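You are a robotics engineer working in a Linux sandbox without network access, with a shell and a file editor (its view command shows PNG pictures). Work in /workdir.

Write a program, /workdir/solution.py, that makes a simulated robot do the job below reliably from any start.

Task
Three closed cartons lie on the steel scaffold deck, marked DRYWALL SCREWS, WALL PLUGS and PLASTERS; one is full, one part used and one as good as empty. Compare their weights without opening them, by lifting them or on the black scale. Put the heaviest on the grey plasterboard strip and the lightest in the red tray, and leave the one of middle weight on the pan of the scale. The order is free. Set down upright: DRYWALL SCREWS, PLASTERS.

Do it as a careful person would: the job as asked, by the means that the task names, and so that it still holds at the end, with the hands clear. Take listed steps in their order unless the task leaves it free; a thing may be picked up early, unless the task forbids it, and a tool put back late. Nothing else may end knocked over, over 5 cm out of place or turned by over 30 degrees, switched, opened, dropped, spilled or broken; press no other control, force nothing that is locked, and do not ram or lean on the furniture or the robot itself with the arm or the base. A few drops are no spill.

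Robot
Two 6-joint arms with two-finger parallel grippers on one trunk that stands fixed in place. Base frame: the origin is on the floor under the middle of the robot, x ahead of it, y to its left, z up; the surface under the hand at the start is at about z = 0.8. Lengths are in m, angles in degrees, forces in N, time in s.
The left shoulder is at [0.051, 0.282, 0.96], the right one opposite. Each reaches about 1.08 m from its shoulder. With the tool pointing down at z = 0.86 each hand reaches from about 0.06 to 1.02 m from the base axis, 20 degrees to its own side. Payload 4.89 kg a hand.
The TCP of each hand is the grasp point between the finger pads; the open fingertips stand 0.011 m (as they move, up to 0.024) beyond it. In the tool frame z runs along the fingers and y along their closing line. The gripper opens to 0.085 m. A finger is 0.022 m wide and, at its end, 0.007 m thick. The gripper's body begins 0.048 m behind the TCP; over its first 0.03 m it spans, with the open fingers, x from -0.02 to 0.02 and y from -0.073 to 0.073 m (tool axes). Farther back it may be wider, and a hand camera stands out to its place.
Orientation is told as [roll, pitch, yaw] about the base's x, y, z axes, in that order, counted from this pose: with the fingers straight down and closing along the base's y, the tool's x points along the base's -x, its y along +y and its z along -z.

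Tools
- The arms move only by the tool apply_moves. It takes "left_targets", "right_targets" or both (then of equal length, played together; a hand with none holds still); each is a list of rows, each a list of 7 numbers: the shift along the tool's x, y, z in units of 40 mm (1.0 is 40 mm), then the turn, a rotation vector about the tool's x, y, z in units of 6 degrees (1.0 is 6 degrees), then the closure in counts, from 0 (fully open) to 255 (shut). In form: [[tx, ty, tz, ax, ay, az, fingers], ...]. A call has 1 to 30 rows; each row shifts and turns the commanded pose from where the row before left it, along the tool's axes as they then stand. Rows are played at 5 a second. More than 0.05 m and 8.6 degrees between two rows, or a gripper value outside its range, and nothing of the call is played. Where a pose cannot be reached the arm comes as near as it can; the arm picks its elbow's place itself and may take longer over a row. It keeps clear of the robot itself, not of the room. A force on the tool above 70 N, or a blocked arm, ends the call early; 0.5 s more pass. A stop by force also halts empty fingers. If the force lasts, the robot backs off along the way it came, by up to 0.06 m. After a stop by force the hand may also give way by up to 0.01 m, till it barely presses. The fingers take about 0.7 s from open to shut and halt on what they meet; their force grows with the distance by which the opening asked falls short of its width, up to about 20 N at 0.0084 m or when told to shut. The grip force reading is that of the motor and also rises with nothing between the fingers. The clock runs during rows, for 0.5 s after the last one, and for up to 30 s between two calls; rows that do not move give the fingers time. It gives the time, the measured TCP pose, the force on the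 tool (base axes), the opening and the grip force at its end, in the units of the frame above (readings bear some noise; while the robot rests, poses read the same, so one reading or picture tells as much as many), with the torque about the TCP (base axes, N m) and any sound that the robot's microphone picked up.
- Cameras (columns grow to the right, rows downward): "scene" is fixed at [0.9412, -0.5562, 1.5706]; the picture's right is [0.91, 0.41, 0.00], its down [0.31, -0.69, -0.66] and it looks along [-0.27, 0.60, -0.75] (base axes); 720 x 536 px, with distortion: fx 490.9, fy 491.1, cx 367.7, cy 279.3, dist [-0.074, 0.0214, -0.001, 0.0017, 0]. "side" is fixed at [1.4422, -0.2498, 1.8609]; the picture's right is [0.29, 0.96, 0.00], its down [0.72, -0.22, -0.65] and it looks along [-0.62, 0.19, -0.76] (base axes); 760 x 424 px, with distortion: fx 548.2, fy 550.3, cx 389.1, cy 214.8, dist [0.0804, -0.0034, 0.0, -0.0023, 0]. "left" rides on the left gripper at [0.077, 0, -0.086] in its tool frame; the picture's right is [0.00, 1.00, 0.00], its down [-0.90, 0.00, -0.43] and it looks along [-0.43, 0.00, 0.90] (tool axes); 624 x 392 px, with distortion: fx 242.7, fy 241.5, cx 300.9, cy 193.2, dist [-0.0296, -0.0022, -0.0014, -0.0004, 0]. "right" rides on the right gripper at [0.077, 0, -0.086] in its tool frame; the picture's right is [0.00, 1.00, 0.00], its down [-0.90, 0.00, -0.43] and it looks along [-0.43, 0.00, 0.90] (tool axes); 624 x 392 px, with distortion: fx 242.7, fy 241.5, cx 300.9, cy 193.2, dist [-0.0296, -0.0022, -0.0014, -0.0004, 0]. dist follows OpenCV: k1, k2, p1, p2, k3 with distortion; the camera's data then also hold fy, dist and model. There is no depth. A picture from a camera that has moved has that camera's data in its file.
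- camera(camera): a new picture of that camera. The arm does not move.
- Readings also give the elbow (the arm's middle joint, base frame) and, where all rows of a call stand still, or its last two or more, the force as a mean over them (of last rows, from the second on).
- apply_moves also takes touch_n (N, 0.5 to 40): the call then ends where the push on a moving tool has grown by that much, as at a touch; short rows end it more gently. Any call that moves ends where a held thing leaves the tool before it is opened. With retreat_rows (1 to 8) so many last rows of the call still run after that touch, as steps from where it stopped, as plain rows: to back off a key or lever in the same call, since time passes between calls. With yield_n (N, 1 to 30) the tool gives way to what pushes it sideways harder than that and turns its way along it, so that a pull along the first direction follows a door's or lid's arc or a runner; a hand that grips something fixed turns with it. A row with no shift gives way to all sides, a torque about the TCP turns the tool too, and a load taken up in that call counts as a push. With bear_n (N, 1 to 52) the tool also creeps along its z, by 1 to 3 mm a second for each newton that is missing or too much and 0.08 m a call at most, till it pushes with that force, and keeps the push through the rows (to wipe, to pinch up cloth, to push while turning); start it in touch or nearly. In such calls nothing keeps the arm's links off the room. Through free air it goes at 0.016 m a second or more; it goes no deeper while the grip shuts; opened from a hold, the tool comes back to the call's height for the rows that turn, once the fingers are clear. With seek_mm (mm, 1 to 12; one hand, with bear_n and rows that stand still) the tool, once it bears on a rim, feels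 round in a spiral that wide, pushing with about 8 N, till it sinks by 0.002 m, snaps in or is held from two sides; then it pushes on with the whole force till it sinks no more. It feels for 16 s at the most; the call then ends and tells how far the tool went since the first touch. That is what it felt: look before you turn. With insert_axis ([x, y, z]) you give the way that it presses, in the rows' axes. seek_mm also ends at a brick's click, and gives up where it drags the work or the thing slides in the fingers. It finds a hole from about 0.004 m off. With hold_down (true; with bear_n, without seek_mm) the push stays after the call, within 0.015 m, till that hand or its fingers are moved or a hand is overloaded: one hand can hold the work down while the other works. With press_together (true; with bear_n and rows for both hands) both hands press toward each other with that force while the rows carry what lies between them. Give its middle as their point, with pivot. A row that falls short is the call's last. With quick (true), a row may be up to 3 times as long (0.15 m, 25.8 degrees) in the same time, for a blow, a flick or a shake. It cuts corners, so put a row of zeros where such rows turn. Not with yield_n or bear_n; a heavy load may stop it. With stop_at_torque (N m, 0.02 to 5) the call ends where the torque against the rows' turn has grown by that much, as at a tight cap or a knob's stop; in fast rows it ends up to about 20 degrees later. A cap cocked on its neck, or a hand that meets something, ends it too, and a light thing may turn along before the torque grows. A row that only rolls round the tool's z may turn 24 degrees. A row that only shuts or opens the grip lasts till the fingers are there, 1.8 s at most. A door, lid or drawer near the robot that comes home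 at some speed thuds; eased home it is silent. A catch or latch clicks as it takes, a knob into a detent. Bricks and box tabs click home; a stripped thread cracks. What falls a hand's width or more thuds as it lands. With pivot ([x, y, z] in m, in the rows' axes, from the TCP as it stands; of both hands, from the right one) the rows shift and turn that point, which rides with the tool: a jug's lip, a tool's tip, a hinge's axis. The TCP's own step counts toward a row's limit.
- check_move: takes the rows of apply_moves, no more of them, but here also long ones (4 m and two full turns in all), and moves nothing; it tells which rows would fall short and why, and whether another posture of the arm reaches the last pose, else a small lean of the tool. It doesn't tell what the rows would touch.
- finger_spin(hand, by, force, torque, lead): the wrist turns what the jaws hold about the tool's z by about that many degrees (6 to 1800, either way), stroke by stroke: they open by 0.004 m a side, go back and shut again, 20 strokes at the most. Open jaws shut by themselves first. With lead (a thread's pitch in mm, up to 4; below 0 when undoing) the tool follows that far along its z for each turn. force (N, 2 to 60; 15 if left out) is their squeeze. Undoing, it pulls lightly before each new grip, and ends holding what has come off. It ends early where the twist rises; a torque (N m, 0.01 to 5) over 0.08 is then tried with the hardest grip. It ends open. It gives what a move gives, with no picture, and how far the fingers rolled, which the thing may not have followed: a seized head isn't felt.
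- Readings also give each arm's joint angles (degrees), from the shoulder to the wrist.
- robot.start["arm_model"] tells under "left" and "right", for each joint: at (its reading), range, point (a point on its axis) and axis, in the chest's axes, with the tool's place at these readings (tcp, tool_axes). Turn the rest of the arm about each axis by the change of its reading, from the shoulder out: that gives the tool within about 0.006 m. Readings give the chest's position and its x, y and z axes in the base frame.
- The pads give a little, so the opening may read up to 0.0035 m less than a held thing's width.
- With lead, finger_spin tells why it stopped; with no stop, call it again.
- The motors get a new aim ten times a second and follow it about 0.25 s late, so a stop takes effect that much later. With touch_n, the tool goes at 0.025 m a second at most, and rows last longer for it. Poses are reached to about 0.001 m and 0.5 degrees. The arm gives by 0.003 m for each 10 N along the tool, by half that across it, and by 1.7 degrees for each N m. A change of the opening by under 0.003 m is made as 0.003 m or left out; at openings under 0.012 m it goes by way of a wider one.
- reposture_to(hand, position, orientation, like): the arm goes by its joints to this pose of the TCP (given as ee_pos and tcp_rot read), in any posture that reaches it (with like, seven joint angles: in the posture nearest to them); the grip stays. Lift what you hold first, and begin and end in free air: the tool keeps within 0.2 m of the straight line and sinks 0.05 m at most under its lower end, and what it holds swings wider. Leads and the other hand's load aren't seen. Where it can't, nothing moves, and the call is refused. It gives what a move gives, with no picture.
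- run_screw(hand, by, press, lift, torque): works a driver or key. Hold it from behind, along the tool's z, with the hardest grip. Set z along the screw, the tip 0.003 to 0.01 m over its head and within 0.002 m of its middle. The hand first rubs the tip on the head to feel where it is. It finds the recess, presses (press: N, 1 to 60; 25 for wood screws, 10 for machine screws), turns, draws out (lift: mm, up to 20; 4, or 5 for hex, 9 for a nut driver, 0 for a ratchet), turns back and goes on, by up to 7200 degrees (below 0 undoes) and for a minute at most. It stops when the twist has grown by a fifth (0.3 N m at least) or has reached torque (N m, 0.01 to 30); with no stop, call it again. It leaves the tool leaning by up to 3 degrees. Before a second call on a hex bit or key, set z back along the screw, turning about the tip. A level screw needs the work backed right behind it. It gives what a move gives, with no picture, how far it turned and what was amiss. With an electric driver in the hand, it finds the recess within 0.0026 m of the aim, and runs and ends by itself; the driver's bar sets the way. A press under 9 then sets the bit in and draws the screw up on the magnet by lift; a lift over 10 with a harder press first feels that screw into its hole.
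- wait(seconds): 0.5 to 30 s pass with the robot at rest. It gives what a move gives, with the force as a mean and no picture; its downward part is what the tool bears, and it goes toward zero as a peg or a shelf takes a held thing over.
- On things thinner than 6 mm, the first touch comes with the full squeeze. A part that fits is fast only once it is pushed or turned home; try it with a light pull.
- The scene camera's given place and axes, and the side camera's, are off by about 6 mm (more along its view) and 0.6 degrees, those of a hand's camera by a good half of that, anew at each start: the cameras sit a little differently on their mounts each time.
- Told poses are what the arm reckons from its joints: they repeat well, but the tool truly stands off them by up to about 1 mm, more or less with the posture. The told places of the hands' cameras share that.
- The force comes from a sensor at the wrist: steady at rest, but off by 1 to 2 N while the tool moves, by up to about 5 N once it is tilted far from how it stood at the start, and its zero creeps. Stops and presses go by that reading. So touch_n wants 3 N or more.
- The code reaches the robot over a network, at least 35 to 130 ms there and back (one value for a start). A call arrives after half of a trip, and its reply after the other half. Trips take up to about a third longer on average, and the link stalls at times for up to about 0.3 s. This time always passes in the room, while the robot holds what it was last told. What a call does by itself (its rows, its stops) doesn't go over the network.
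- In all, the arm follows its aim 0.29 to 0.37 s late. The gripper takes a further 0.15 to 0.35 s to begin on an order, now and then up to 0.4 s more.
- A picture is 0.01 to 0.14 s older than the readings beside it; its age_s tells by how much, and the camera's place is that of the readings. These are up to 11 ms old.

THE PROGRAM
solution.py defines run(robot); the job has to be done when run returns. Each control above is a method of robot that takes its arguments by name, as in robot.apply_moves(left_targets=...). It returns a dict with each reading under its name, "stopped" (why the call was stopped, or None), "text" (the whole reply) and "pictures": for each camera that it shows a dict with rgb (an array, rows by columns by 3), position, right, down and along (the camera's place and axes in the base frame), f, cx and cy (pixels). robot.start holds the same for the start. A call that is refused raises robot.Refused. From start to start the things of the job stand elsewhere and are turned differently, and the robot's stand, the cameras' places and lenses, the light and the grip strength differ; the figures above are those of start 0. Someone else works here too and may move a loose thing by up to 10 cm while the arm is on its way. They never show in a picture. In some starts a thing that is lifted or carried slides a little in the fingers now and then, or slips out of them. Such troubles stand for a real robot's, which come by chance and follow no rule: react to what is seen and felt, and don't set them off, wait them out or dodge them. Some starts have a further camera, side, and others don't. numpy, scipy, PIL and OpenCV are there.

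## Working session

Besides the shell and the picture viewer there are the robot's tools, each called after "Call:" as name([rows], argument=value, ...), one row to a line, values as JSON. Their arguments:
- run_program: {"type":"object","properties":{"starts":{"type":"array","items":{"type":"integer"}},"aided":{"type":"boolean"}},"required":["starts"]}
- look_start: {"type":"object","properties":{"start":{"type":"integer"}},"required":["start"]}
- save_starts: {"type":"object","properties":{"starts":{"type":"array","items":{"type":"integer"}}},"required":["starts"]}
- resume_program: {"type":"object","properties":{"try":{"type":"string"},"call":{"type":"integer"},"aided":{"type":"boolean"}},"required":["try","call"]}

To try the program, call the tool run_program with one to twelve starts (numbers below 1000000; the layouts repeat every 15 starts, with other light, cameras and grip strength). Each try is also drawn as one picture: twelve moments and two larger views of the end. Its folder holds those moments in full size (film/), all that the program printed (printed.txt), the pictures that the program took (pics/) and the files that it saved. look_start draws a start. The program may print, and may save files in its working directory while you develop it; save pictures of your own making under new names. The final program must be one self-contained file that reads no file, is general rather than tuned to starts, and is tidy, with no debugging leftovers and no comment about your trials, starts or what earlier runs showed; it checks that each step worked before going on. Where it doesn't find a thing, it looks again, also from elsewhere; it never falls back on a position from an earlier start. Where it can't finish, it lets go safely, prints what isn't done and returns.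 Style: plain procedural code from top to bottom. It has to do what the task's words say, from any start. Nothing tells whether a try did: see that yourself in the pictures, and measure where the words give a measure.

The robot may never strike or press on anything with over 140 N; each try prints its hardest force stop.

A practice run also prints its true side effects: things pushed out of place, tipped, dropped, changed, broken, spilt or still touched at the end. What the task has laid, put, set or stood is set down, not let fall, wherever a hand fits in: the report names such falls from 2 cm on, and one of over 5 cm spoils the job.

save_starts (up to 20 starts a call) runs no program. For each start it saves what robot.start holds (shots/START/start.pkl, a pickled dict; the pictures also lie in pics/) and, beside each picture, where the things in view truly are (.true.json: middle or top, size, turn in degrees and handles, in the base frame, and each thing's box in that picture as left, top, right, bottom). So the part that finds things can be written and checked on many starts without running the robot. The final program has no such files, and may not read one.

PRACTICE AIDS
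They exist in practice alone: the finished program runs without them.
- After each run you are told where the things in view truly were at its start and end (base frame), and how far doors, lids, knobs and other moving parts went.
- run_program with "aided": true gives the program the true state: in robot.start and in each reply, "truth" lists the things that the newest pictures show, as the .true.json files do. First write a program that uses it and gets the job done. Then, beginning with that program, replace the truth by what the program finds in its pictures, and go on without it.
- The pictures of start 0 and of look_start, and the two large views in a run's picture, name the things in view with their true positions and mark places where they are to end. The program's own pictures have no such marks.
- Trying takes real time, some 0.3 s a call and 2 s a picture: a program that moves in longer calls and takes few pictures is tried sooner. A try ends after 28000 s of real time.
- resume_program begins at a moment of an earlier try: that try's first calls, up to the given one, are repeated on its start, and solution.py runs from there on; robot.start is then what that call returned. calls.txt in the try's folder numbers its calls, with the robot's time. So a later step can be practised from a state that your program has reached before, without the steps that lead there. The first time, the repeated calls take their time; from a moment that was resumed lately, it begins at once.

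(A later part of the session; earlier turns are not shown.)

Call:
run_program(starts=[1,4,6,13], aided=true)

```text
start 1: the program ran to its end; ended at 234 s after 191 calls; force stops 1, the hardest at 70 N; side effects: screw stock was dropped, not set down; picture: runs/004_start1/film.png
truly, at the start (base frame, m): drywall screw box middle [0.64, 0.02, 0.84], turned 0.0 degrees; plasterboard strip middle [0.873, 0.028, 0.81], turned -122.0 degrees; plaster box middle [0.58, 0.119, 0.83], turned 35.0 degrees; reject tray middle [0.88, -0.24, 0.825], turned 0.0 degrees; wall plug box middle [0.696, -0.095, 0.83], turned -3.0 degrees; bench scale pan top [0.67, 0.338, 0.818], turned 0.0 degrees; grinder wheel middle [0.685, -0.298, 0.851], turned to -0.0 degrees (shut 0.0, open 360.0); angle grinder switch middle [0.594, -0.398, 0.877], turned to -0.0 degrees (shut 0.0, open 60.0); angle grinder middle [0.596, -0.417, 0.836], turned 67.0 degrees; bench scale tare button middle [0.725, 0.234, 0.819], slid to -0.0 (shut 0.0, open 0.002); bench scale middle [0.67, 0.32, 0.809], turned 0.0 degrees; steel square middle [0.86, -0.064, 0.802], turned -22.0 degrees; battery pack middle [0.536, -0.523, 0.845], turned 67.0 degrees; grinding disc middle [0.772, -0.427, 0.803], turned 30.0 degrees
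truly, at the end (base frame, m): drywall screw box middle [0.692, 0.046, 0.84], turned -1.0 degrees; plasterboard strip middle [0.873, 0.028, 0.81], turned -122.0 degrees; plaster box middle [0.577, 0.103, 0.83], turned 84.0 degrees; reject tray middle [0.88, -0.24, 0.825], turned 0.0 degrees; wall plug box middle [0.671, 0.337, 0.848], turned 0.0 degrees; bench scale pan top [0.67, 0.338, 0.818], turned 0.0 degrees; angle grinder switch middle [0.594, -0.398, 0.877], turned to -0.0 degrees (shut 0.0, open 60.0); grinder wheel middle [0.685, -0.298, 0.851], turned to -0.0 degrees (shut 0.0, open 360.0); angle grinder middle [0.596, -0.417, 0.836], turned 67.0 degrees; bench scale middle [0.67, 0.32, 0.809], turned 0.0 degrees; bench scale tare button middle [0.725, 0.234, 0.819], slid to -0.0 (shut 0.0, open 0.002); battery pack middle [0.536, -0.523, 0.845], turned 67.0 degrees
truly, parts that move: grinder wheel turns from 0 (shut) to 360 (open) degrees: -0 at the start, -0 to -0 on the way, -0 at the end; angle grinder switch turns from 0 (shut) to 60 (open) degrees: -0 at the start, -0 to -0 on the way, -0 at the end; bench scale tare button slides from 0 (shut) to 2 (open) mm: -0 at the start, -0 to -0 on the way, -0 at the end; screwdriver direction switch turns from 0 (shut) to 60 (open) degrees: -0 at the start, -0 to -0 on the way, -0 at the end; cordless screwdriver run button slides from 0 (shut) to 4 (open) mm: -0 at the start, -0 to -0 on the way, -0 at the end; cordless screwdriver chuck turns from 0 (shut) to 360 (open) degrees: -0 at the start, -0 to -0 on the way, -0 at the end; pack A catch turns from 0 (shut) to 28 (open) degrees: -0 at the start, -0 to -0 on the way, -0 at the end
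 commanded pose now lies on the row's line, as far along as the tool got 
166 208.2 right move [0.5642, 0.1099, 0.9251] [0.1, -0.1, 35.3] F [0.4, 0.1, -0.4] w 0.0851 0.1   
167 209.2 right hover [0.5642, 0.11, 0.9249] [0.1, 0.0, 35.3] F [0.2, 0.1, -0.4] w 0.0851 0.0   
grasp plaster box [0.56589357 0.10982278 0.83328352] 0.052000000000000005 room -0.006914758550033873 drywall screw box
169 211.1 right near [0.5645, 0.1093, 0.8899] [0.1, 0.0, 35.3] F [-0.1, -0.4, 0.1] w 0.0521 0.1   
171 213.7 right descend [0.5648, 0.1105, 0.8558] [-0.1, -0.2, 35.2] F [0.1, 0.7, 1.4] w 0.0521 0.1  stopped in row 6 (right hand): the force on the tool passed its limit at 70 N (the readings are from after the stop); the commanded pose is now the measured one 
172 215.1 right move [0.5645, 0.1097, 0.924] [0.0, -0.1, 35.2] F [0.5, -0.2, -0.4] w 0.0851 0.1   
173 216.0 right hover [0.5644, 0.1097, 0.924] [0.0, -0.1, 35.2] F [0.3, -0.1, 0.0] w 0.0851 0.0   
grasp plaster box [0.56589357 0.10982278 0.83328352] 0.052000000000000005 room -0.005918563851942123 drywall screw box
175 218.0 right near [0.5644, 0.1101, 0.889] [0.0, -0.1, 35.2] F [0.5, 0.4, 0.3] w 0.0521 0.0   
177 220.7 right descend [0.5638, 0.1108, 0.8544] [-0.6, -0.4, 35.1] F [-4.3, -0.3, 7.8] w 0.0521 0.0  stopped in row 6 (right hand): the force on the tool changed by as much as was asked; the commanded pose now lies on the row's line, as far along as the tool got 
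178 222.1 right move [0.5643, 0.1102, 0.9256] [-0.2, -0.1, 35.1] F [0.2, -0.1, -0.5] w 0.0851 0.1   
179 223.0 right hover [0.5643, 0.1102, 0.9255] [-0.2, 0.0, 35.1] F [0.3, -0.3, -0.3] w 0.0851 0.2   
grasp plaster box [0.56589357 0.10982278 0.83328352] 0.052000000000000005 room -0.005918563851942123 drywall screw box
181 224.9 right near [0.5639, 0.11, 0.8899] [-0.2, 0.0, 35.1] F [0.3, -0.1, 0.4] w 0.0521 0.1   
183 227.6 right descend [0.5642, 0.1104, 0.8548] [-0.4, -0.1, 35.0] F [0.1, -0.3, 0.5] w 0.0524 0.1  stopped in row 6 (right hand): the force on the tool changed by as much as was asked; the commanded pose now lies on the row's line, as far along as the tool got 
   !! moved drywall screw box [0.669, 0.057, 0.84] -5.0 -> [0.692, 0.046, 0.84] -1.0 0 in survey
   !! moved plaster box [0.579, 0.119, 0.83] 35.0 -> [0.577, 0.103, 0.83] 84.0 0 in survey
184 231.2 left survey [0.7776, 0.2192, 1.1199] [-0.1, -0.3, -0.2] F [0.3, 0.3, -0.1] w 0.0851 0.0   
187 233.7 left survey [0.557, 0.2206, 1.1494] [-0.1, -0.3, -0.2] F [0.0, -0.2, 0.1] w 0.0851 0.0

start 4: the program ran to its end; ended at 219 s after 170 calls; force stops 0; side effects: none; picture: runs/004_start4/film.png
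truly, at the start (base frame, m): drywall screw box middle [0.609, -0.078, 0.84], turned 39.0 degrees; plasterboard strip middle [0.873, -0.072, 0.81], turned -122.0 degrees; plaster box middle [0.844, 0.164, 0.83], turned -149.0 degrees; reject tray middle [0.88, -0.34, 0.825], turned 0.0 degrees; wall plug box middle [0.59, -0.226, 0.83], turned 79.0 degrees; bench scale pan top [0.67, 0.238, 0.818], turned 0.0 degrees; bench scale middle [0.67, 0.22, 0.809], turned 0.0 degrees; angle grinder switch middle [0.594, -0.498, 0.877], turned to -0.0 degrees (shut 0.0, open 60.0); grinder wheel middle [0.685, -0.398, 0.851], turned to -0.0 degrees (shut 0.0, open 360.0); bench scale tare button middle [0.725, 0.134, 0.819], slid to -0.0 (shut 0.0, open 0.002); angle grinder middle [0.596, -0.517, 0.836], turned 67.0 degrees; cordless screwdriver chuck middle [0.796, 0.378, 0.824], turned to -0.0 degrees (shut 0.0, open 360.0); screwdriver direction switch middle [0.868, 0.331, 0.855], turned to -0.0 degrees (shut 0.0, open 60.0); cordless screwdriver run button middle [0.875, 0.357, 0.824], slid to -0.0 (shut 0.0, open 0.004); cordless screwdriver middle [0.894, 0.343, 0.824], turned 144.0 degrees; battery pack middle [0.536, -0.623, 0.845], turned 67.0 degrees
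truly, at the end (base frame, m): drywall screw box middle [0.873, -0.069, 0.856], turned 58.0 degrees; plasterboard strip middle [0.873, -0.072, 0.81], turned -122.0 degrees; plaster box middle [0.882, -0.338, 0.834], turned -180.0 degrees; reject tray middle [0.88, -0.34, 0.825], turned 0.0 degrees; wall plug box middle [0.673, 0.238, 0.848], turned 0.0 degrees; bench scale pan top [0.67, 0.238, 0.818], turned 0.0 degrees; bench scale middle [0.67, 0.22, 0.809], turned 0.0 degrees; grinder wheel middle [0.685, -0.398, 0.851], turned to -0.0 degrees (shut 0.0, open 360.0); bench scale tare button middle [0.725, 0.134, 0.819], slid to -0.0 (shut 0.0, open 0.002); angle grinder switch middle [0.594, -0.498, 0.877], turned to -0.0 degrees (shut 0.0, open 60.0); angle grinder middle [0.596, -0.517, 0.836], turned 67.0 degrees; cordless screwdriver chuck middle [0.796, 0.378, 0.824], turned to -0.0 degrees (shut 0.0, open 360.0); screwdriver direction switch middle [0.868, 0.331, 0.855], turned to -0.0 degrees (shut 0.0, open 60.0)
truly, parts that move: angle grinder switch turns from 0 (shut) to 60 (open) degrees: -0 at the start, -0 to -0 on the way, -0 at the end; grinder wheel turns from 0 (shut) to 360 (open) degrees: -0 at the start, -0 to -0 on the way, -0 at the end; bench scale tare button slides from 0 (shut) to 2 (open) mm: -0 at the start, -0 to -0 on the way, -0 at the end; cordless screwdriver chuck turns from 0 (shut) to 360 (open) degrees: -0 at the start, -0 to -0 on the way, -0 at the end; screwdriver direction switch turns from 0 (shut) to 60 (open) degrees: -0 at the start, -0 to -0 on the way, -0 at the end; cordless screwdriver run button slides from 0 (shut) to 4 (open) mm: -0 at the start, -0 to -0 on the way, -0 at the end; pack A catch turns from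 0 (shut) to 28 (open) degrees: -0 at the start, -0 to -0 on the way, -0 at the end
row's line, as far along as the tool got 
141 182.7 left jaws 0.052 [0.6722, -0.0809, 0.833] [-0.1, 0.2, 0.2] F [0.8, -0.6, 0.3] w 0.0517 0.0 held [ 2. -0.  3.] tilt 0  
released {'name': 'plaster box', 'centre': [0.67, -0.081, 0.83], 'size': [0.08, 0.04, 0.06], 'yaw': -179.0, 'tilt': 0, 'foot_top_z': [0.8, 0.86]}
142 184.8 left up [0.6722, -0.0807, 1.0393] [-0.1, 0.2, 0.2] F [1.0, 0.2, -0.3] w 0.0517 0.0   
plaster box able {'left': np.float64(-0.22986771420779917), 'right': np.float64(0.06427307758025647)}
144 188.5 left park [0.5638, 0.4602, 1.0605] [-0.1, 0.2, 0.2] F [1.5, -0.5, 0.3] w 0.0517 0.1   
145 191.6 right hover [0.6677, -0.08, 0.9404] [0.0, -0.1, 1.1] F [0.7, -1.3, 0.4] w 0.0853 0.1   
grasp plaster box [ 0.67       -0.081       0.83328352] 0.052000000000000005 room 0.09736713381244043 plasterboard strip
147 193.5 right near [0.6677, -0.0802, 0.8878] [0.2, -0.5, 1.1] F [0.3, -0.7, 1.1] w 0.0524 0.0   
149 196.7 right descend [0.6681, -0.0799, 0.8307] [0.2, -0.4, 1.1] F [0.7, -0.7, 0.0] w 0.0524 0.0   
150 198.1 right wait [0.6681, -0.0799, 0.831] [0.2, -0.5, 1.1] F [0.6, -0.7, 0.2] w 0.0524 0.1   
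151 199.4 right jaws 0.028 [0.668, -0.08, 0.8315] [0.1, -0.5, 1.1] F [-0.5, -1.2, 3.8] w 0.0377 22.0 held [-2. -0.  2.] tilt 0  
152 201.5 right lift [0.6674, -0.0804, 0.9446] [0.2, -0.4, 1.1] F [0.2, -0.7, 0.0] w 0.0377 21.7 held [-3.  0.  2.] tilt 0  
153 205.2 right carry [0.8786, -0.3394, 0.9446] [-0.1, -0.4, 0.2] F [0.0, -1.1, 0.1] w 0.0377 22.5 held [-2.  0.  2.] tilt 0  
158 207.3 right lower [0.8789, -0.3389, 0.8614] [-0.1, -0.4, 0.2] F [0.7, -1.1, 0.3] w 0.0377 22.0 held [-3. -0.  1.] tilt 0  
159 209.8 right setdown [0.8795, -0.3389, 0.8356] [0.0, -0.5, 0.2] F [0.2, -0.7, 1.4] w 0.0377 22.0 held [-2. -0.  2.] tilt 0 stopped in row 10 (right hand): the force on the tool changed by as much as was asked; the commanded pose now lies on the row's line, as far along as the tool got 
160 211.1 right jaws 0.052 [0.8795, -0.3389, 0.8356] [0.0, -0.4, 0.2] F [0.4, -0.9, 0.6] w 0.0524 0.2 held [-2.  1.  2.] tilt 0  
released {'name': 'plaster box', 'centre': [0.882, -0.338, 0.834], 'size': [0.08, 0.04, 0.06], 'yaw': -180.0, 'tilt': 0, 'foot_top_z': [0.804, 0.864]}
161 213.2 right up [0.8778, -0.3395, 1.0375] [0.0, -0.4, 0.2] F [0.5, -0.9, -0.2] w 0.0524 0.1   
163 216.1 left survey [0.7844, 0.2208, 1.1198] [0.0, 0.3, 0.2] F [1.6, 0.5, 0.0] w 0.0517 0.1   
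166 218.5 left survey [0.5652, 0.2205, 1.151] [-0.1, 0.2, 0.2] F [1.3, 0.0, 0.2] w 0.0517 0.1

start 6: the program ran to its end; ended at 159 s after 116 calls; force stops 0; side effects: none; picture: runs/004_start6/film.png
truly, at the start (base frame, m): drywall screw box middle [0.68, -0.061, 0.84], turned -2.0 degrees; plasterboard strip middle [0.873, -0.072, 0.81], turned -122.0 degrees; plaster box middle [0.718, 0.036, 0.83], turned -88.0 degrees; reject tray middle [0.88, -0.34, 0.825], turned 0.0 degrees; wall plug box middle [0.583, -0.229, 0.83], turned 19.0 degrees; bench scale pan top [0.67, 0.238, 0.818], turned 0.0 degrees; grinder wheel middle [0.685, -0.398, 0.851], turned to -0.0 degrees (shut 0.0, open 360.0); bench scale middle [0.67, 0.22, 0.809], turned 0.0 degrees; angle grinder switch middle [0.594, -0.498, 0.877], turned to -0.0 degrees (shut 0.0, open 60.0); bench scale tare button middle [0.725, 0.134, 0.819], slid to -0.0 (shut 0.0, open 0.002); angle grinder middle [0.596, -0.517, 0.836], turned 67.0 degrees; steel square middle [0.86, -0.164, 0.802], turned -22.0 degrees; cordless screwdriver chuck middle [0.796, 0.378, 0.824], turned to -0.0 degrees (shut 0.0, open 360.0); grinding disc middle [0.772, -0.527, 0.803], turned 30.0 degrees; screwdriver direction switch middle [0.868, 0.331, 0.855], turned to -0.0 degrees (shut 0.0, open 60.0); battery pack middle [0.536, -0.623, 0.845], turned 67.0 degrees
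truly, at the end (base frame, m): drywall screw box middle [0.874, -0.07, 0.856], turned 58.0 degrees; plasterboard strip middle [0.873, -0.072, 0.81], turned -122.0 degrees; plaster box middle [0.879, -0.339, 0.834], turned 0.0 degrees; reject tray middle [0.88, -0.34, 0.825], turned 0.0 degrees; wall plug box middle [0.671, 0.238, 0.848], turned 0.0 degrees; bench scale pan top [0.67, 0.238, 0.818], turned 0.0 degrees; bench scale middle [0.67, 0.22, 0.809], turned 0.0 degrees; grinder wheel middle [0.685, -0.398, 0.851], turned to -0.0 degrees (shut 0.0, open 360.0); bench scale tare button middle [0.725, 0.134, 0.819], slid to -0.0 (shut 0.0, open 0.002); angle grinder switch middle [0.594, -0.498, 0.877], turned to -0.0 degrees (shut 0.0, open 60.0); angle grinder middle [0.596, -0.517, 0.836], turned 67.0 degrees; cordless screwdriver chuck middle [0.796, 0.378, 0.824], turned to -0.0 degrees (shut 0.0, open 360.0); screwdriver direction switch middle [0.868, 0.331, 0.855], turned to -0.0 degrees (shut 0.0, open 60.0)
truly, parts that move: grinder wheel turns from 0 (shut) to 360 (open) degrees: -0 at the start, -0 to -0 on the way, -0 at the end; angle grinder switch turns from 0 (shut) to 60 (open) degrees: -0 at the start, -0 to -0 on the way, -0 at the end; bench scale tare button slides from 0 (shut) to 2 (open) mm: -0 at the start, -0 to -0 on the way, -0 at the end; cordless screwdriver chuck turns from 0 (shut) to 360 (open) degrees: -0 at the start, -0 to -0 on the way, -0 at the end; screwdriver direction switch turns from 0 (shut) to 60 (open) degrees: -0 at the start, -0 to -0 on the way, -0 at the end; cordless screwdriver run button slides from 0 (shut) to 4 (open) mm: -0 at the start, -0 to -0 on the way, -0 at the end; pack A catch turns from 0 (shut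) to 28 (open) degrees: -0 at the start, -0 to -0 on the way, -0 at the end
asked; the commanded pose now lies on the row's line, as far along as the tool got 
87 122.0 left jaws 0.085 [0.6693, 0.2387, 0.8508] [0.2, 0.1, 0.1] F [0.4, 0.0, 0.4] w 0.0851 0.0 held [-2. -1.  3.] tilt 0  
released {'name': 'wall plug box', 'centre': [0.671, 0.238, 0.848], 'size': [0.11, 0.075, 0.06], 'yaw': 0.0, 'tilt': 0, 'foot_top_z': [0.818, 0.878]}
88 124.2 left up [0.669, 0.2384, 1.0382] [0.2, 0.1, 0.1] F [-0.4, 0.2, -0.3] w 0.0851 0.0   
plaster box able {'left': np.float64(-0.22986771420779917), 'right': np.float64(0.06427307758025647)}
90 127.0 left park [0.5596, 0.4605, 1.0605] [0.0, 0.0, 0.1] F [0.5, -0.4, -0.3] w 0.0851 0.1   
91 130.8 right hover [0.7143, 0.0364, 0.9425] [0.2, -0.1, -87.6] F [0.5, 0.0, 0.7] w 0.0851 0.0   
grasp plaster box [0.717      0.036      0.83328352] 0.052000000000000005 room 0.059639748632438705 bench scale
93 132.1 right near [0.7141, 0.0362, 0.8901] [0.0, 0.4, -87.6] F [0.4, 0.6, 0.7] w 0.0525 0.0   
95 135.4 right descend [0.7146, 0.0364, 0.8328] [0.0, 0.4, -87.6] F [0.5, 0.4, -0.1] w 0.0525 0.0   
96 136.8 right wait [0.7146, 0.0364, 0.833] [0.0, 0.4, -87.5] F [0.1, 0.4, 0.0] w 0.0525 0.1   
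97 138.2 right jaws 0.028 [0.7146, 0.0363, 0.8333] [0.0, 0.4, -87.5] F [-0.2, 0.0, 0.6] w 0.039 28.8 held [-0. -1.  3.] tilt 0  
98 140.4 right lift [0.7142, 0.0364, 0.946] [0.0, 0.4, -87.5] F [0.2, 0.0, -0.6] w 0.039 28.5 held [-0. -0.  3.] tilt 0  
99 144.6 right carry [0.8792, -0.3397, 0.9456] [0.2, 0.1, 0.1] F [0.5, 0.6, -0.9] w 0.039 29.0 held [ 0. -0.  4.] tilt 0  
104 147.0 right lower [0.8792, -0.3389, 0.8624] [0.2, 0.1, 0.1] F [0.5, 0.1, -0.3] w 0.039 28.9 held [ 0. -0.  3.] tilt 0  
105 149.5 right setdown [0.8791, -0.339, 0.8374] [0.2, 0.2, 0.1] F [-1.0, 0.0, 1.8] w 0.039 28.9 held [ 0. -0.  3.] tilt 0 stopped in row 9 (right hand): the force on the tool changed by as much as was asked; the commanded pose now lies on the row's line, as far along as the tool got 
106 150.9 right jaws 0.052 [0.8791, -0.339, 0.8374] [0.2, 0.1, 0.1] F [-0.5, 0.4, 0.5] w 0.0525 0.1 held [ 0. -0.  3.] tilt 0  
released {'name': 'plaster box', 'centre': [0.879, -0.339, 0.834], 'size': [0.08, 0.04, 0.06], 'yaw': 0.0, 'tilt': 0, 'foot_top_z': [0.804, 0.864]}
107 153.1 right up [0.8786, -0.3391, 1.0368] [0.2, 0.1, 0.1] F [0.5, 0.3, 0.5] w 0.0525 0.2   
109 156.2 left survey [0.7798, 0.221, 1.12] [0.1, 0.1, 0.1] F [0.3, 0.3, -0.6] w 0.0851 0.1   
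112 158.8 left survey [0.5597, 0.2209, 1.15] [0.0, 0.0, 0.1] F [0.8, 0.7, 0.2] w 0.0851 0.1

start 13: the program ran to its end; ended at 166 s after 123 calls; force stops 0; side effects: dressing broken; picture: runs/004_start13/film.png
truly, at the start (base frame, m): drywall screw box middle [0.615, -0.007, 0.84], turned -140.0 degrees; plasterboard strip middle [0.873, -0.022, 0.81], turned -122.0 degrees; plaster box middle [0.65, 0.1, 0.83], turned 0.0 degrees; reject tray middle [0.88, -0.29, 0.825], turned 0.0 degrees; wall plug box middle [0.63, -0.183, 0.83], turned 117.0 degrees; bench scale pan top [0.67, 0.288, 0.818], turned 0.0 degrees; bench scale middle [0.67, 0.27, 0.809], turned 0.0 degrees; grinder wheel middle [0.685, -0.348, 0.851], turned to -0.0 degrees (shut 0.0, open 360.0); bench scale tare button middle [0.725, 0.184, 0.819], slid to -0.0 (shut 0.0, open 0.002); cordless screwdriver chuck middle [0.796, 0.428, 0.824], turned to -0.0 degrees (shut 0.0, open 360.0); screwdriver direction switch middle [0.868, 0.381, 0.855], turned to -0.0 degrees (shut 0.0, open 60.0); angle grinder switch middle [0.594, -0.448, 0.877], turned to -0.0 degrees (shut 0.0, open 60.0); angle grinder middle [0.596, -0.467, 0.836], turned 67.0 degrees; cordless screwdriver run button middle [0.875, 0.407, 0.824], slid to -0.0 (shut 0.0, open 0.004); cordless screwdriver middle [0.894, 0.393, 0.824], turned 144.0 degrees; steel square middle [0.86, -0.114, 0.802], turned -22.0 degrees
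truly, at the end (base frame, m): drywall screw box middle [0.858, -0.047, 0.856], turned -121.0 degrees; plasterboard strip middle [0.873, -0.022, 0.81], turned -122.0 degrees; plaster box middle [0.883, -0.289, 0.834], turned 0.0 degrees; reject tray middle [0.88, -0.29, 0.825], turned 0.0 degrees; wall plug box middle [0.67, 0.288, 0.848], turned -180.0 degrees; bench scale pan top [0.67, 0.288, 0.818], turned 0.0 degrees; grinder wheel middle [0.685, -0.348, 0.851], turned to -0.0 degrees (shut 0.0, open 360.0); angle grinder switch middle [0.594, -0.448, 0.877], turned to -0.0 degrees (shut 0.0, open 60.0); bench scale middle [0.67, 0.27, 0.809], turned 0.0 degrees; bench scale tare button middle [0.725, 0.184, 0.819], slid to -0.0 (shut 0.0, open 0.002); angle grinder middle [0.596, -0.467, 0.836], turned 67.0 degrees
truly, parts that move: grinder wheel turns from 0 (shut) to 360 (open) degrees: -0 at the start, -0 to -0 on the way, -0 at the end; bench scale tare button slides from 0 (shut) to 2 (open) mm: -0 at the start, -0 to -0 on the way, -0 at the end; cordless screwdriver chuck turns from 0 (shut) to 360 (open) degrees: -0 at the start, -0 to -0 on the way, -0 at the end; screwdriver direction switch turns from 0 (shut) to 60 (open) degrees: -0 at the start, -0 to -0 on the way, -0 at the end; angle grinder switch turns from 0 (shut) to 60 (open) degrees: -0 at the start, -0 to -0 on the way, -0 at the end; cordless screwdriver run button slides from 0 (shut) to 4 (open) mm: -0 at the start, -0 to -0 on the way, -0 at the end; pack A catch turns from 0 (shut) to 28 (open) degrees: -0 at the start, -0 to -0 on the way, -0 at the end
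now lies on the row's line, as far along as the tool got 
94 128.4 left jaws 0.085 [0.67, 0.2883, 0.8497] [-0.1, 0.0, 0.0] F [-0.3, -0.2, 0.5] w 0.0852 0.2 held [ 0. -0.  2.] tilt 0  
released {'name': 'wall plug box', 'centre': [0.67, 0.288, 0.848], 'size': [0.11, 0.075, 0.06], 'yaw': -180.0, 'tilt': 0, 'foot_top_z': [0.818, 0.878]}
95 130.5 left up [0.6694, 0.2889, 1.036] [-0.1, 0.0, 0.0] F [-0.1, 0.0, -0.2] w 0.0852 0.0   
plaster box able {'left': np.float64(-0.19649957262006135), 'right': np.float64(0.05792534565458296)}
97 132.8 left park [0.559, 0.4602, 1.0597] [-0.2, -0.1, 0.0] F [-0.1, 0.0, 0.3] w 0.0852 0.1   
98 136.7 right hover [0.6471, 0.0996, 0.9399] [-0.2, -0.1, 0.4] F [-0.2, 0.0, 0.6] w 0.0852 0.1   
grasp plaster box [0.65       0.1        0.83328352] 0.052000000000000005 room 0.020024984394500796 bench scale
100 138.0 right near [0.6472, 0.0994, 0.8881] [-0.2, -0.1, 0.3] F [0.3, -0.1, 0.3] w 0.052 0.2   
102 141.3 right descend [0.6472, 0.0992, 0.8311] [-0.2, -0.1, 0.3] F [0.0, 0.2, 0.7] w 0.052 0.0   
103 142.6 right wait [0.6472, 0.0992, 0.8313] [-0.2, -0.1, 0.3] F [-0.1, 0.1, 0.5] w 0.052 0.0   
104 144.9 right jaws 0.028 [0.6473, 0.0992, 0.8319] [0.0, -0.1, 0.3] F [-0.2, -0.3, 3.8] w 0.034 20.8 held [-3.  1.  2.] tilt 0  
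105 147.0 right lift [0.6473, 0.0991, 0.9429] [-0.1, -0.1, 0.3] F [-0.1, -0.5, -0.2] w 0.034 20.0 held [-3.  1.  2.] tilt 0  
106 151.6 right carry [0.8801, -0.2899, 0.9438] [0.0, -0.1, 0.3] F [-0.3, 0.2, 0.0] w 0.034 21.1 held [-3.  1.  2.] tilt 0  
111 153.9 right lower [0.8802, -0.2895, 0.8615] [0.0, -0.1, 0.4] F [-0.1, 0.0, 0.1] w 0.034 20.3 held [-3.  0.  2.] tilt 0  
112 156.4 right setdown [0.8803, -0.2894, 0.8357] [0.0, -0.1, 0.3] F [0.1, -0.1, 1.2] w 0.034 20.6 held [-3.  0.  2.] tilt 0 stopped in row 10 (right hand): the force on the tool changed by as much as was asked; the commanded pose now lies on the row's line, as far along as the tool got 
113 157.8 right jaws 0.052 [0.8804, -0.2894, 0.8357] [0.0, -0.1, 0.3] F [0.1, -0.1, 0.8] w 0.052 0.0 held [-3.  0.  2.] tilt 0  
released {'name': 'plaster box', 'centre': [0.883, -0.289, 0.834], 'size': [0.08, 0.04, 0.06], 'yaw': 0.0, 'tilt': 0, 'foot_top_z': [0.804, 0.864]}
114 159.9 right up [0.8795, -0.2887, 1.038] [0.0, -0.1, 0.4] F [0.2, 0.0, 0.5] w 0.052 0.1   
116 163.0 left survey [0.7792, 0.2198, 1.12] [-0.1, 0.0, -0.1] F [-0.3, 0.1, -0.1] w 0.0852 0.0   
119 165.5 left survey [0.5585, 0.2204, 1.1504] [-0.1, -0.1, 0.0] F [-0.3, 0.0, 0.5] w 0.0852 0.1
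```

```bash
cd /workdir; sed 's/the force on the tool changed.*/TOUCH/' runs/004_start1/printed.txt | cut -c1-260 | head -75; for s in 4 6 13; do echo == $s; grep -E "WEIGHT|!!|jaws 0.0[26]|SLIP" runs/004_start$s/printed.txt | cut -c1-200; done
```

```text
1 2.6 left survey [0.7797, 0.2199, 1.1199] [-0.1, -0.1, -0.1] F [0.7, 0.0, -0.2] w 0.0851 0.0   
4 5.1 left survey [0.5589, 0.2203, 1.1503] [-0.1, -0.2, 0.0] F [0.8, 0.0, -0.3] w 0.0851 0.0   
9 7.9 left park [0.5594, 0.4604, 1.0604] [-0.1, -0.1, 0.0] F [0.8, -0.5, 0.0] w 0.0851 0.0   
10 10.9 right hover [0.6398, 0.0201, 0.9253] [0.0, 0.0, 0.0] F [-0.2, 0.2, 0.3] w 0.0851 0.1   
grasp drywall screw box [0.64 0.02 0.85] 0.085 room 0.01842509484298933 wall plug box
12 11.9 right near [0.64, 0.0203, 0.9109] [0.1, -0.1, 0.0] F [0.2, 0.3, 0.4] w 0.0851 0.0   
14 15.4 right descend [0.6399, 0.02, 0.8508] [0.1, -0.1, 0.0] F [0.1, 0.2, 0.7] w 0.0851 0.1   
15 16.7 right wait [0.6399, 0.0199, 0.8508] [0.0, -0.1, 0.0] F [-0.3, 0.2, 0.9] w 0.0851 0.1   
16 18.1 right jaws 0.063 [0.6399, 0.0198, 0.851] [0.1, -0.1, 0.0] F [1.5, 2.5, 0.5] w 0.0735 29.8 held [-0.  0. 11.] tilt 0  
17 19.6 right lift [0.6396, 0.0199, 0.8725] [0.0, 0.0, 0.0] F [0.0, 0.3, -10.9] w 0.0735 30.1 held [-0.  0. 11.] tilt 0  
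18 20.6 right ease [0.6397, 0.02, 0.8677] [0.0, 0.0, 0.0] F [0.3, 0.3, -10.3] w 0.0735 30.0 held [-0.  0. 11.] tilt 0  
19 21.9 right wait [0.6397, 0.0199, 0.8677] [0.0, 0.0, 0.0] F [0.5, 0.1, -10.1] w 0.0735 29.4 held [-0.  0. 11.] tilt 0  
WEIGHT drywall screw box 11.059999999999999
20 24.0 right setdown [0.6402, 0.0199, 0.8509] [0.1, -0.1, 0.0] F [-0.3, -1.1, -6.2] w 0.0735 29.3 held [ 0.  0. 11.] tilt 0 stopped in row 7 (right hand): TOUCH
21 25.3 right jaws 0.085 [0.6397, 0.02, 0.8511] [0.1, -0.1, 0.1] F [-0.1, 0.4, -0.2] w 0.0851 0.1 held [-0. -0. 11.] tilt 0  
released {'name': 'drywall screw box', 'centre': [0.64, 0.02, 0.84], 'size': [0.13, 0.075, 0.08], 'yaw': 0.0, 'tilt': 0, 'foot_top_z': [0.8, 0.88]}
22 26.8 right up [0.6397, 0.0202, 0.9454] [0.1, -0.1, 0.0] F [0.3, -0.1, -0.2] w 0.0851 0.1   
23 28.8 right hover [0.6958, -0.0948, 0.9246] [0.2, 0.0, -2.9] F [0.2, 0.5, 0.1] w 0.0851 0.1   
grasp wall plug box [ 0.696 -0.095  0.83 ] 0.085 room 0.002421732229625974 drywall screw box
25 30.0 right near [0.6958, -0.0947, 0.8903] [0.2, 0.1, -3.1] F [0.1, -0.3, 0.6] w 0.0851 0.1   
27 33.5 right descend [0.6959, -0.0946, 0.8301] [0.2, 0.0, -3.1] F [0.4, -0.4, 0.4] w 0.0851 0.0   
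28 34.9 right wait [0.6959, -0.0946, 0.8301] [0.2, 0.0, -3.1] F [0.2, 0.2, 0.4] w 0.0851 0.0   
29 36.2 right jaws 0.063 [0.6958, -0.0946, 0.8305] [0.2, 0.0, -3.1] F [-0.8, 0.2, 1.3] w 0.0735 29.7 held [-0. -0.  0.] tilt 0  
30 37.7 right lift [0.695, -0.0949, 0.8521] [0.2, 0.1, -3.1] F [0.1, -0.3, -5.0] w 0.0735 29.7 held [-0. -0.  0.] tilt 0  
31 38.7 right ease [0.6955, -0.0949, 0.8478] [0.2, 0.0, -3.1] F [0.4, -0.1, -4.4] w 0.0735 29.3 held [-1. -0.  1.] tilt 0  
32 40.0 right wait [0.6956, -0.0949, 0.8474] [0.2, 0.1, -3.1] F [0.7, -0.1, -4.7] w 0.0735 29.8 held [-0. -0.  0.] tilt 0  
WEIGHT wall plug box 4.960000000000001
33 42.1 right setdown [0.6958, -0.0949, 0.8303] [0.2, 0.1, -3.1] F [0.1, 0.4, -4.6] w 0.0735 29.7 held [-0. -0.  0.] tilt 0 stopped in row 7 (right hand): TOUCH
34 43.4 right jaws 0.085 [0.6958, -0.0949, 0.8305] [0.2, 0.1, -3.1] F [0.2, 0.6, 0.5] w 0.0851 0.1 held [-0. -0.  0.] tilt 0  
released {'name': 'wall plug box', 'centre': [0.696, -0.095, 0.83], 'size': [0.11, 0.075, 0.06], 'yaw': -3.0, 'tilt': 0, 'foot_top_z': [0.8, 0.86]}
35 45.0 right up [0.6959, -0.0948, 0.9452] [0.2, 0.0, -3.1] F [0.2, 0.0, -0.5] w 0.0851 0.0   
36 47.3 right hover [0.5791, 0.1195, 0.9248] [-0.1, 0.2, 35.0] F [0.7, -0.3, 0.1] w 0.0851 0.0   
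grasp plaster box [0.58       0.119      0.83328352] 0.052000000000000005 room 0.006532687758674861 drywall screw box
38 48.5 right near [0.5794, 0.1197, 0.8908] [-0.1, 0.2, 35.0] F [0.1, -0.1, 0.8] w 0.0524 0.0   
40 51.8 right descend [0.5794, 0.1195, 0.8339] [-0.1, 0.2, 35.0] F [0.1, 0.1, 0.2] w 0.0524 0.1   
41 53.3 right wait [0.5795, 0.1195, 0.8339] [-0.1, 0.2, 35.0] F [0.0, -0.1, 0.5] w 0.0524 0.1   
42 54.8 right jaws 0.028 [0.5794, 0.1195, 0.8341] [-0.1, 0.1, 35.0] F [-0.1, 0.0, 0.3] w 0.0384 26.7 held [0. 1. 4.] tilt 0  
43 56.3 right lift [0.5794, 0.1195, 0.8556] [-0.1, 0.2, 35.0] F [0.6, -0.1, -0.7] w 0.0384 26.6 held [0. 1. 4.] tilt 0  
44 57.3 right ease [0.5794, 0.1195, 0.8512] [-0.1, 0.2, 35.0] F [0.3, 0.0, -0.4] w 0.0384 26.5 held [ 1. -0.  4.] tilt 0  
45 58.6 right wait [0.5794, 0.1195, 0.8514] [-0.1, 0.2, 35.0] F [0.4, -0.1, -0.3] w 0.038 26.6 held [0. 1. 4.] tilt 0  
WEIGHT plaster box 0.61
46 60.7 right setdown [0.5795, 0.1193, 0.834] [-0.1, 0.2, 35.0] F [0.1, 0.1, 0.4] w 0.038 26.2 held [1. 0. 4.] tilt 0 stopped in row 7 (right hand): TOUCH
47 62.0 right jaws 0.052 [0.5795, 0.1193, 0.834] [-0.1, 0.2, 35.0] F [0.5, -0.1, 0.5] w 0.0521 0.0 held [1. 0. 4.] tilt 0  
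released {'name': 'plaster box', 'centre': [0.579, 0.119, 0.83], 'size': [0.08, 0.04, 0.06], 'yaw': 35.0, 'tilt': 0, 'foot_top_z': [0.8, 0.86]}
48 63.6 right up [0.5796, 0.1194, 0.9448] [-0.1, 0.1, 35.0] F [0.4, -0.1, -0.2] w 0.0521 0.1   
drywall screw box able {'left': np.float64(-0.010923175596063706), 'right': np.float64(-0.005373320153084005)}
49 67.5 right park [0.56, -0.4606, 1.06] [0.1, 0.2, 0.1] F [0.4, 0.3, -0.1] w 0.0521 0.0   
50 71.1 left hover [0.6391, 0.02, 0.9265] [-0.1, -0.1, 0.0] F [-0.3, 0.5, -0.6] w 0.0851 0.1   
grasp drywall screw box [0.64 0.02 0.85] 0.085 room 0.01842509484298933 wall plug box
52 72.1 left near [0.6392, 0.0197, 0.9117] [-0.1, -0.1, 0.0] F [-0.1, 0.0, -0.1] w 0.0851 0.1   
54 75.5 left descend [0.6394, 0.0203, 0.8518] [-0.1, -0.1, 0.0] F [0.4, -0.2, 0.0] w 0.0851 0.0   
55 76.9 left wait [0.6394, 0.0203, 0.8518] [-0.1, -0.1, 0.0] F [0.3, -0.2, 0.3] w 0.0851 0.0   
56 78.3 left jaws 0.063 [0.6394, 0.0204, 0.852] [-0.1, -0.1, -0.1] F [-0.9, 2.8, 1.2] w 0.0735 29.7 held [-1. -0. 12.] tilt 0  
57 80.2 left lift [0.6395, 0.0205, 0.9264] [-0.1, 0.0, 0.0] F [0.1, 0.0, -11.4] w 0.0735 29.8 held [-1. -0. 12.] tilt 0  
free spot (np.float64(0.13338096210309236), array([0.73, 0.12]), 0, np.float64(0.02499999999999982))
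58 82.4 left carry [0.7294, 0.1203, 0.9264] [-0.1, 0.0, 0.0] F [0.3, -0.3, -11.8] w 0.0735 29.9 held [-2. -1. 12.] tilt 0  
63 84.3 left lower [0.7298, 0.1202, 0.8765] [-0.1, 0.0, 0.0] F [-0.2, -0.2, -10.9] w 0.0735 30.3 held [-1. -1. 13.] tilt 0  
64 86.7 left setdown [0.7299, 0.1205, 0.8522] [-0.1, -0.1, 0.0] F [-0.4, 0.3, -8.4] w 0.0735 29.8 held [-1. -1. 12.] tilt 0 stopped in row 9 (left hand): TOUCH
65 87.9 left jaws 0.085 [0.73, 0.1204, 0.8524] [-0.1, -0.1, -0.1] F [0.2, -0.2, -0.4] w 0.0851 0.1 held [-1. -1. 12.] tilt 0  
released {'name': 'drywall screw box', 'centre': [0.731, 0.119, 0.84], 'size': [0.13, 0.075, 0.08], 'yaw': 0.0, 'tilt': 0, 'foot_top_z': [0.8, 0.88]}
66 89.8 left up [0.7295, 0.1203, 1.0193] [-0.1, -0.1, -0.1] F [0.5, -0.2, -0.3] w 0.0851 0.1   
drywall screw box able {'left': np.float64(-0.010923175596063706), 'right': np.float64(-0.005373320153084005)}
68 91.4 left hover [0.7298, 0.1192, 0.9253] [-0.1, -0.1, -0.1] F [0.7, 0.1, 0.2] w 0.0851 0.1   
grasp drywall screw box [0.731 0.119 0.85 ] 0.085 room 0.04443253312607782 bench scale
70 92.5 left near [0.7301, 0.1192, 0.9107] [-0.1, -0.1, -0.1] F [0.2, 0.2, -0.2] w 0.0851 0.1   
72 96.0 left descend [0.7303, 0.119, 0.8501] [-0.1, -0.1, -0.1] F [0.8, 0.3, -0.1] w 0.0851 0.0   
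73 97.4 left wait [0.7304, 0.119, 0.8502] [-0.1, -0.1, -0.1] F [0.6, -0.1, -0.2] w 0.0851 0.0   
74 98.9 left jaws 0.063 [0.7305, 0.1192, 0.8505] [0.1, -0.1, -0.1] F [0.2, 0.6, -0.2] w 0.0739 29.9 held [-0. -1. 10.] tilt 0  
75 100.7 left lift [0.7303, 0.1188, 0.9256] [-0.1, -0.1, -0.1] F [-0.3, 0.1, -0.4] w 0.0633 0.0 held [-3. -1. 86.] tilt 0 stopped in row 6 (left hand): the held thing left the tool; the commanded pose is now the measured one 
SLIP while carrying
76 102.0 left jaws 0.085 [0.7305, 0.1188, 0.9257] [-0.1, -0.1, -0.1] F [0.0, 0.0, -0.7] w 0.0851 0.1 held [-2. -1. 86.] tilt 0  
released {'name': 'drywall screw box', 'centre': [0.733, 0.118, 0.84], 'size': [0.13, 0.075, 0.08], 'yaw': 0.0, 'tilt': 0, 'foot_top_z': [0.8, 0.88]}
77 103.0 left up [0.7305, 0.1188, 0.9458] [-0.1, -0.1, -0.1] F [0.9, -0.3, -0.8] w 0.0851 0.1   
drywall screw box able {'left': np.float64(-0.010923175596063706), 'right': np.float64(-0.005373320153084005)}
79 104.0 left hover [0.732, 0.1178, 0.9262] [-0.1, -0.1, -0.1] F [0.4, 0.1, 0.1] w 0.0851 0.1   
== 4
16 17.2 right jaws 0.063 [0.6093, -0.0774, 0.8512] [-0.4, -0.1, 38.9] F [1.7, -2.5, 2.6] w 0.0741 24.2 held [ 1. -0. 11.] tilt 0  
WEIGHT drywall screw box 10.53
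29 35.1 right jaws 0.063 [0.5897, -0.2258, 0.8301] [0.0, -0.2, 78.9] F [-2.4, 0.8, 3.9] w 0.0734 25.3 held [ 0. -0.  0.] tilt 0  
WEIGHT wall plug box 4.19
43 58.0 left jaws 0.028 [0.844, 0.1644, 0.8343] [0.0, 0.0, 30.9] F [0.9, 0.1, 0.7] w 0.0377 20.3 held [ 0. -0.  4.] tilt 0  
WEIGHT plaster box -0.36000000000000004
57 80.2 right jaws 0.063 [0.6074, -0.0773, 0.8514] [-0.4, -0.1, 39.0] F [-1.0, -0.8, 4.3] w 0.0734 24.7 held [ 0.  1. 11.] tilt 0  
76 107.3 left jaws 0.063 [0.5921, -0.2246, 0.83] [0.3, 0.0, 79.1] F [2.3, -1.3, 1.3] w 0.0734 24.2 held [ 1. -0. -0.] tilt 0  
SLIP while carrying
87 119.5 left jaws 0.063 [0.5975, -0.2266, 0.8307] [0.2, 0.0, 80.1] F [-0.5, -1.4, 2.2] w 0.0734 25.0 held [1. 0. 1.] tilt 0  
SLIP while carrying
103 134.7 left jaws 0.063 [0.6132, -0.1499, 0.8312] [0.2, 0.1, 66.9] F [-1.0, -0.5, 5.2] w 0.0734 24.5 held [ 1. -0.  1.] tilt 0  
SLIP while carrying
114 147.6 left jaws 0.063 [0.6145, -0.1519, 0.8316] [0.3, 0.2, 66.9] F [2.5, -1.1, 1.2] w 0.0734 24.8 held [-0. -1.  2.] tilt 0  
132 171.3 left jaws 0.028 [0.8462, 0.163, 0.8333] [0.1, 0.2, 31.0] F [1.0, 0.6, 0.3] w 0.0381 22.3 held [ 2. -0.  3.] tilt 0  
151 199.4 right jaws 0.028 [0.668, -0.08, 0.8315] [0.1, -0.5, 1.1] F [-0.5, -1.2, 3.8] w 0.0377 22.0 held [-2. -0.  2.] tilt 0  
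== 6
   !! moved drywall screw box [0.68, -0.061, 0.84] -2.0 -> [0.622, -0.047, 0.84] -2.0 0 in hover
   !! moved drywall screw box [0.622, -0.047, 0.84] -2.0 -> [0.614, -0.045, 0.84] -1.0 0 in camera
20 20.0 right jaws 0.063 [0.6137, -0.0447, 0.8508] [0.1, 0.1, -0.9] F [-0.5, -0.2, 3.2] w 0.0739 29.5 held [-0. -0. 11.] tilt 0  
WEIGHT drywall screw box 10.899999999999999
33 39.1 right jaws 0.063 [0.5824, -0.229, 0.8309] [0.1, 0.1, 19.0] F [-2.0, 0.9, 3.2] w 0.0736 28.6 held [-1. -0.  1.] tilt 0  
WEIGHT wall plug box 4.7
46 60.5 right jaws 0.028 [0.7172, 0.0363, 0.8335] [0.0, -0.2, -88.2] F [0.4, 0.0, 0.4] w 0.039 29.0 held [-0. -0.  4.] tilt 0  
WEIGHT plaster box 0.07
59 80.6 right jaws 0.063 [0.6146, -0.0453, 0.8516] [0.1, 0.1, -1.0] F [-0.5, 2.2, 3.3] w 0.0739 29.1 held [-0. -1. 12.] tilt 0  
78 109.0 left jaws 0.063 [0.5819, -0.2282, 0.8323] [0.1, -0.1, 19.1] F [0.4, -0.7, 0.7] w 0.0736 28.8 held [-0.  0.  2.] tilt 0  
97 138.2 right jaws 0.028 [0.7146, 0.0363, 0.8333] [0.0, 0.4, -87.5] F [-0.2, 0.0, 0.6] w 0.039 28.8 held [-0. -1.  3.] tilt 0  
== 13
16 17.9 right jaws 0.063 [0.6151, -0.0072, 0.8512] [-0.2, -0.1, 40.0] F [0.2, 0.3, 4.3] w 0.0736 36.2 held [-0.  0. 11.] tilt 0  
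WEIGHT drywall screw box 10.799999999999999
29 39.1 right jaws 0.063 [0.63, -0.1834, 0.831] [0.0, 0.2, -62.8] F [0.3, -0.5, 0.8] w 0.0733 34.7 held [0. 0. 1.] tilt 0  
WEIGHT wall plug box 4.73
66 87.3 right jaws 0.063 [0.6162, -0.0071, 0.8509] [0.0, -0.1, 40.0] F [0.7, -0.5, 2.0] w 0.0728 33.2 held [ 0.  0. 11.] tilt 0  
85 115.5 left jaws 0.063 [0.6314, -0.1825, 0.8315] [0.0, -0.2, -63.0] F [-1.8, 0.7, 3.1] w 0.0733 34.6 held [ 1. -0.  1.] tilt 0  
104 144.9 right jaws 0.028 [0.6473, 0.0992, 0.8319] [0.0, -0.1, 0.3] F [-0.2, -0.3, 3.8] w 0.034 20.8 held [-3.  1.  2.] tilt 0  
```

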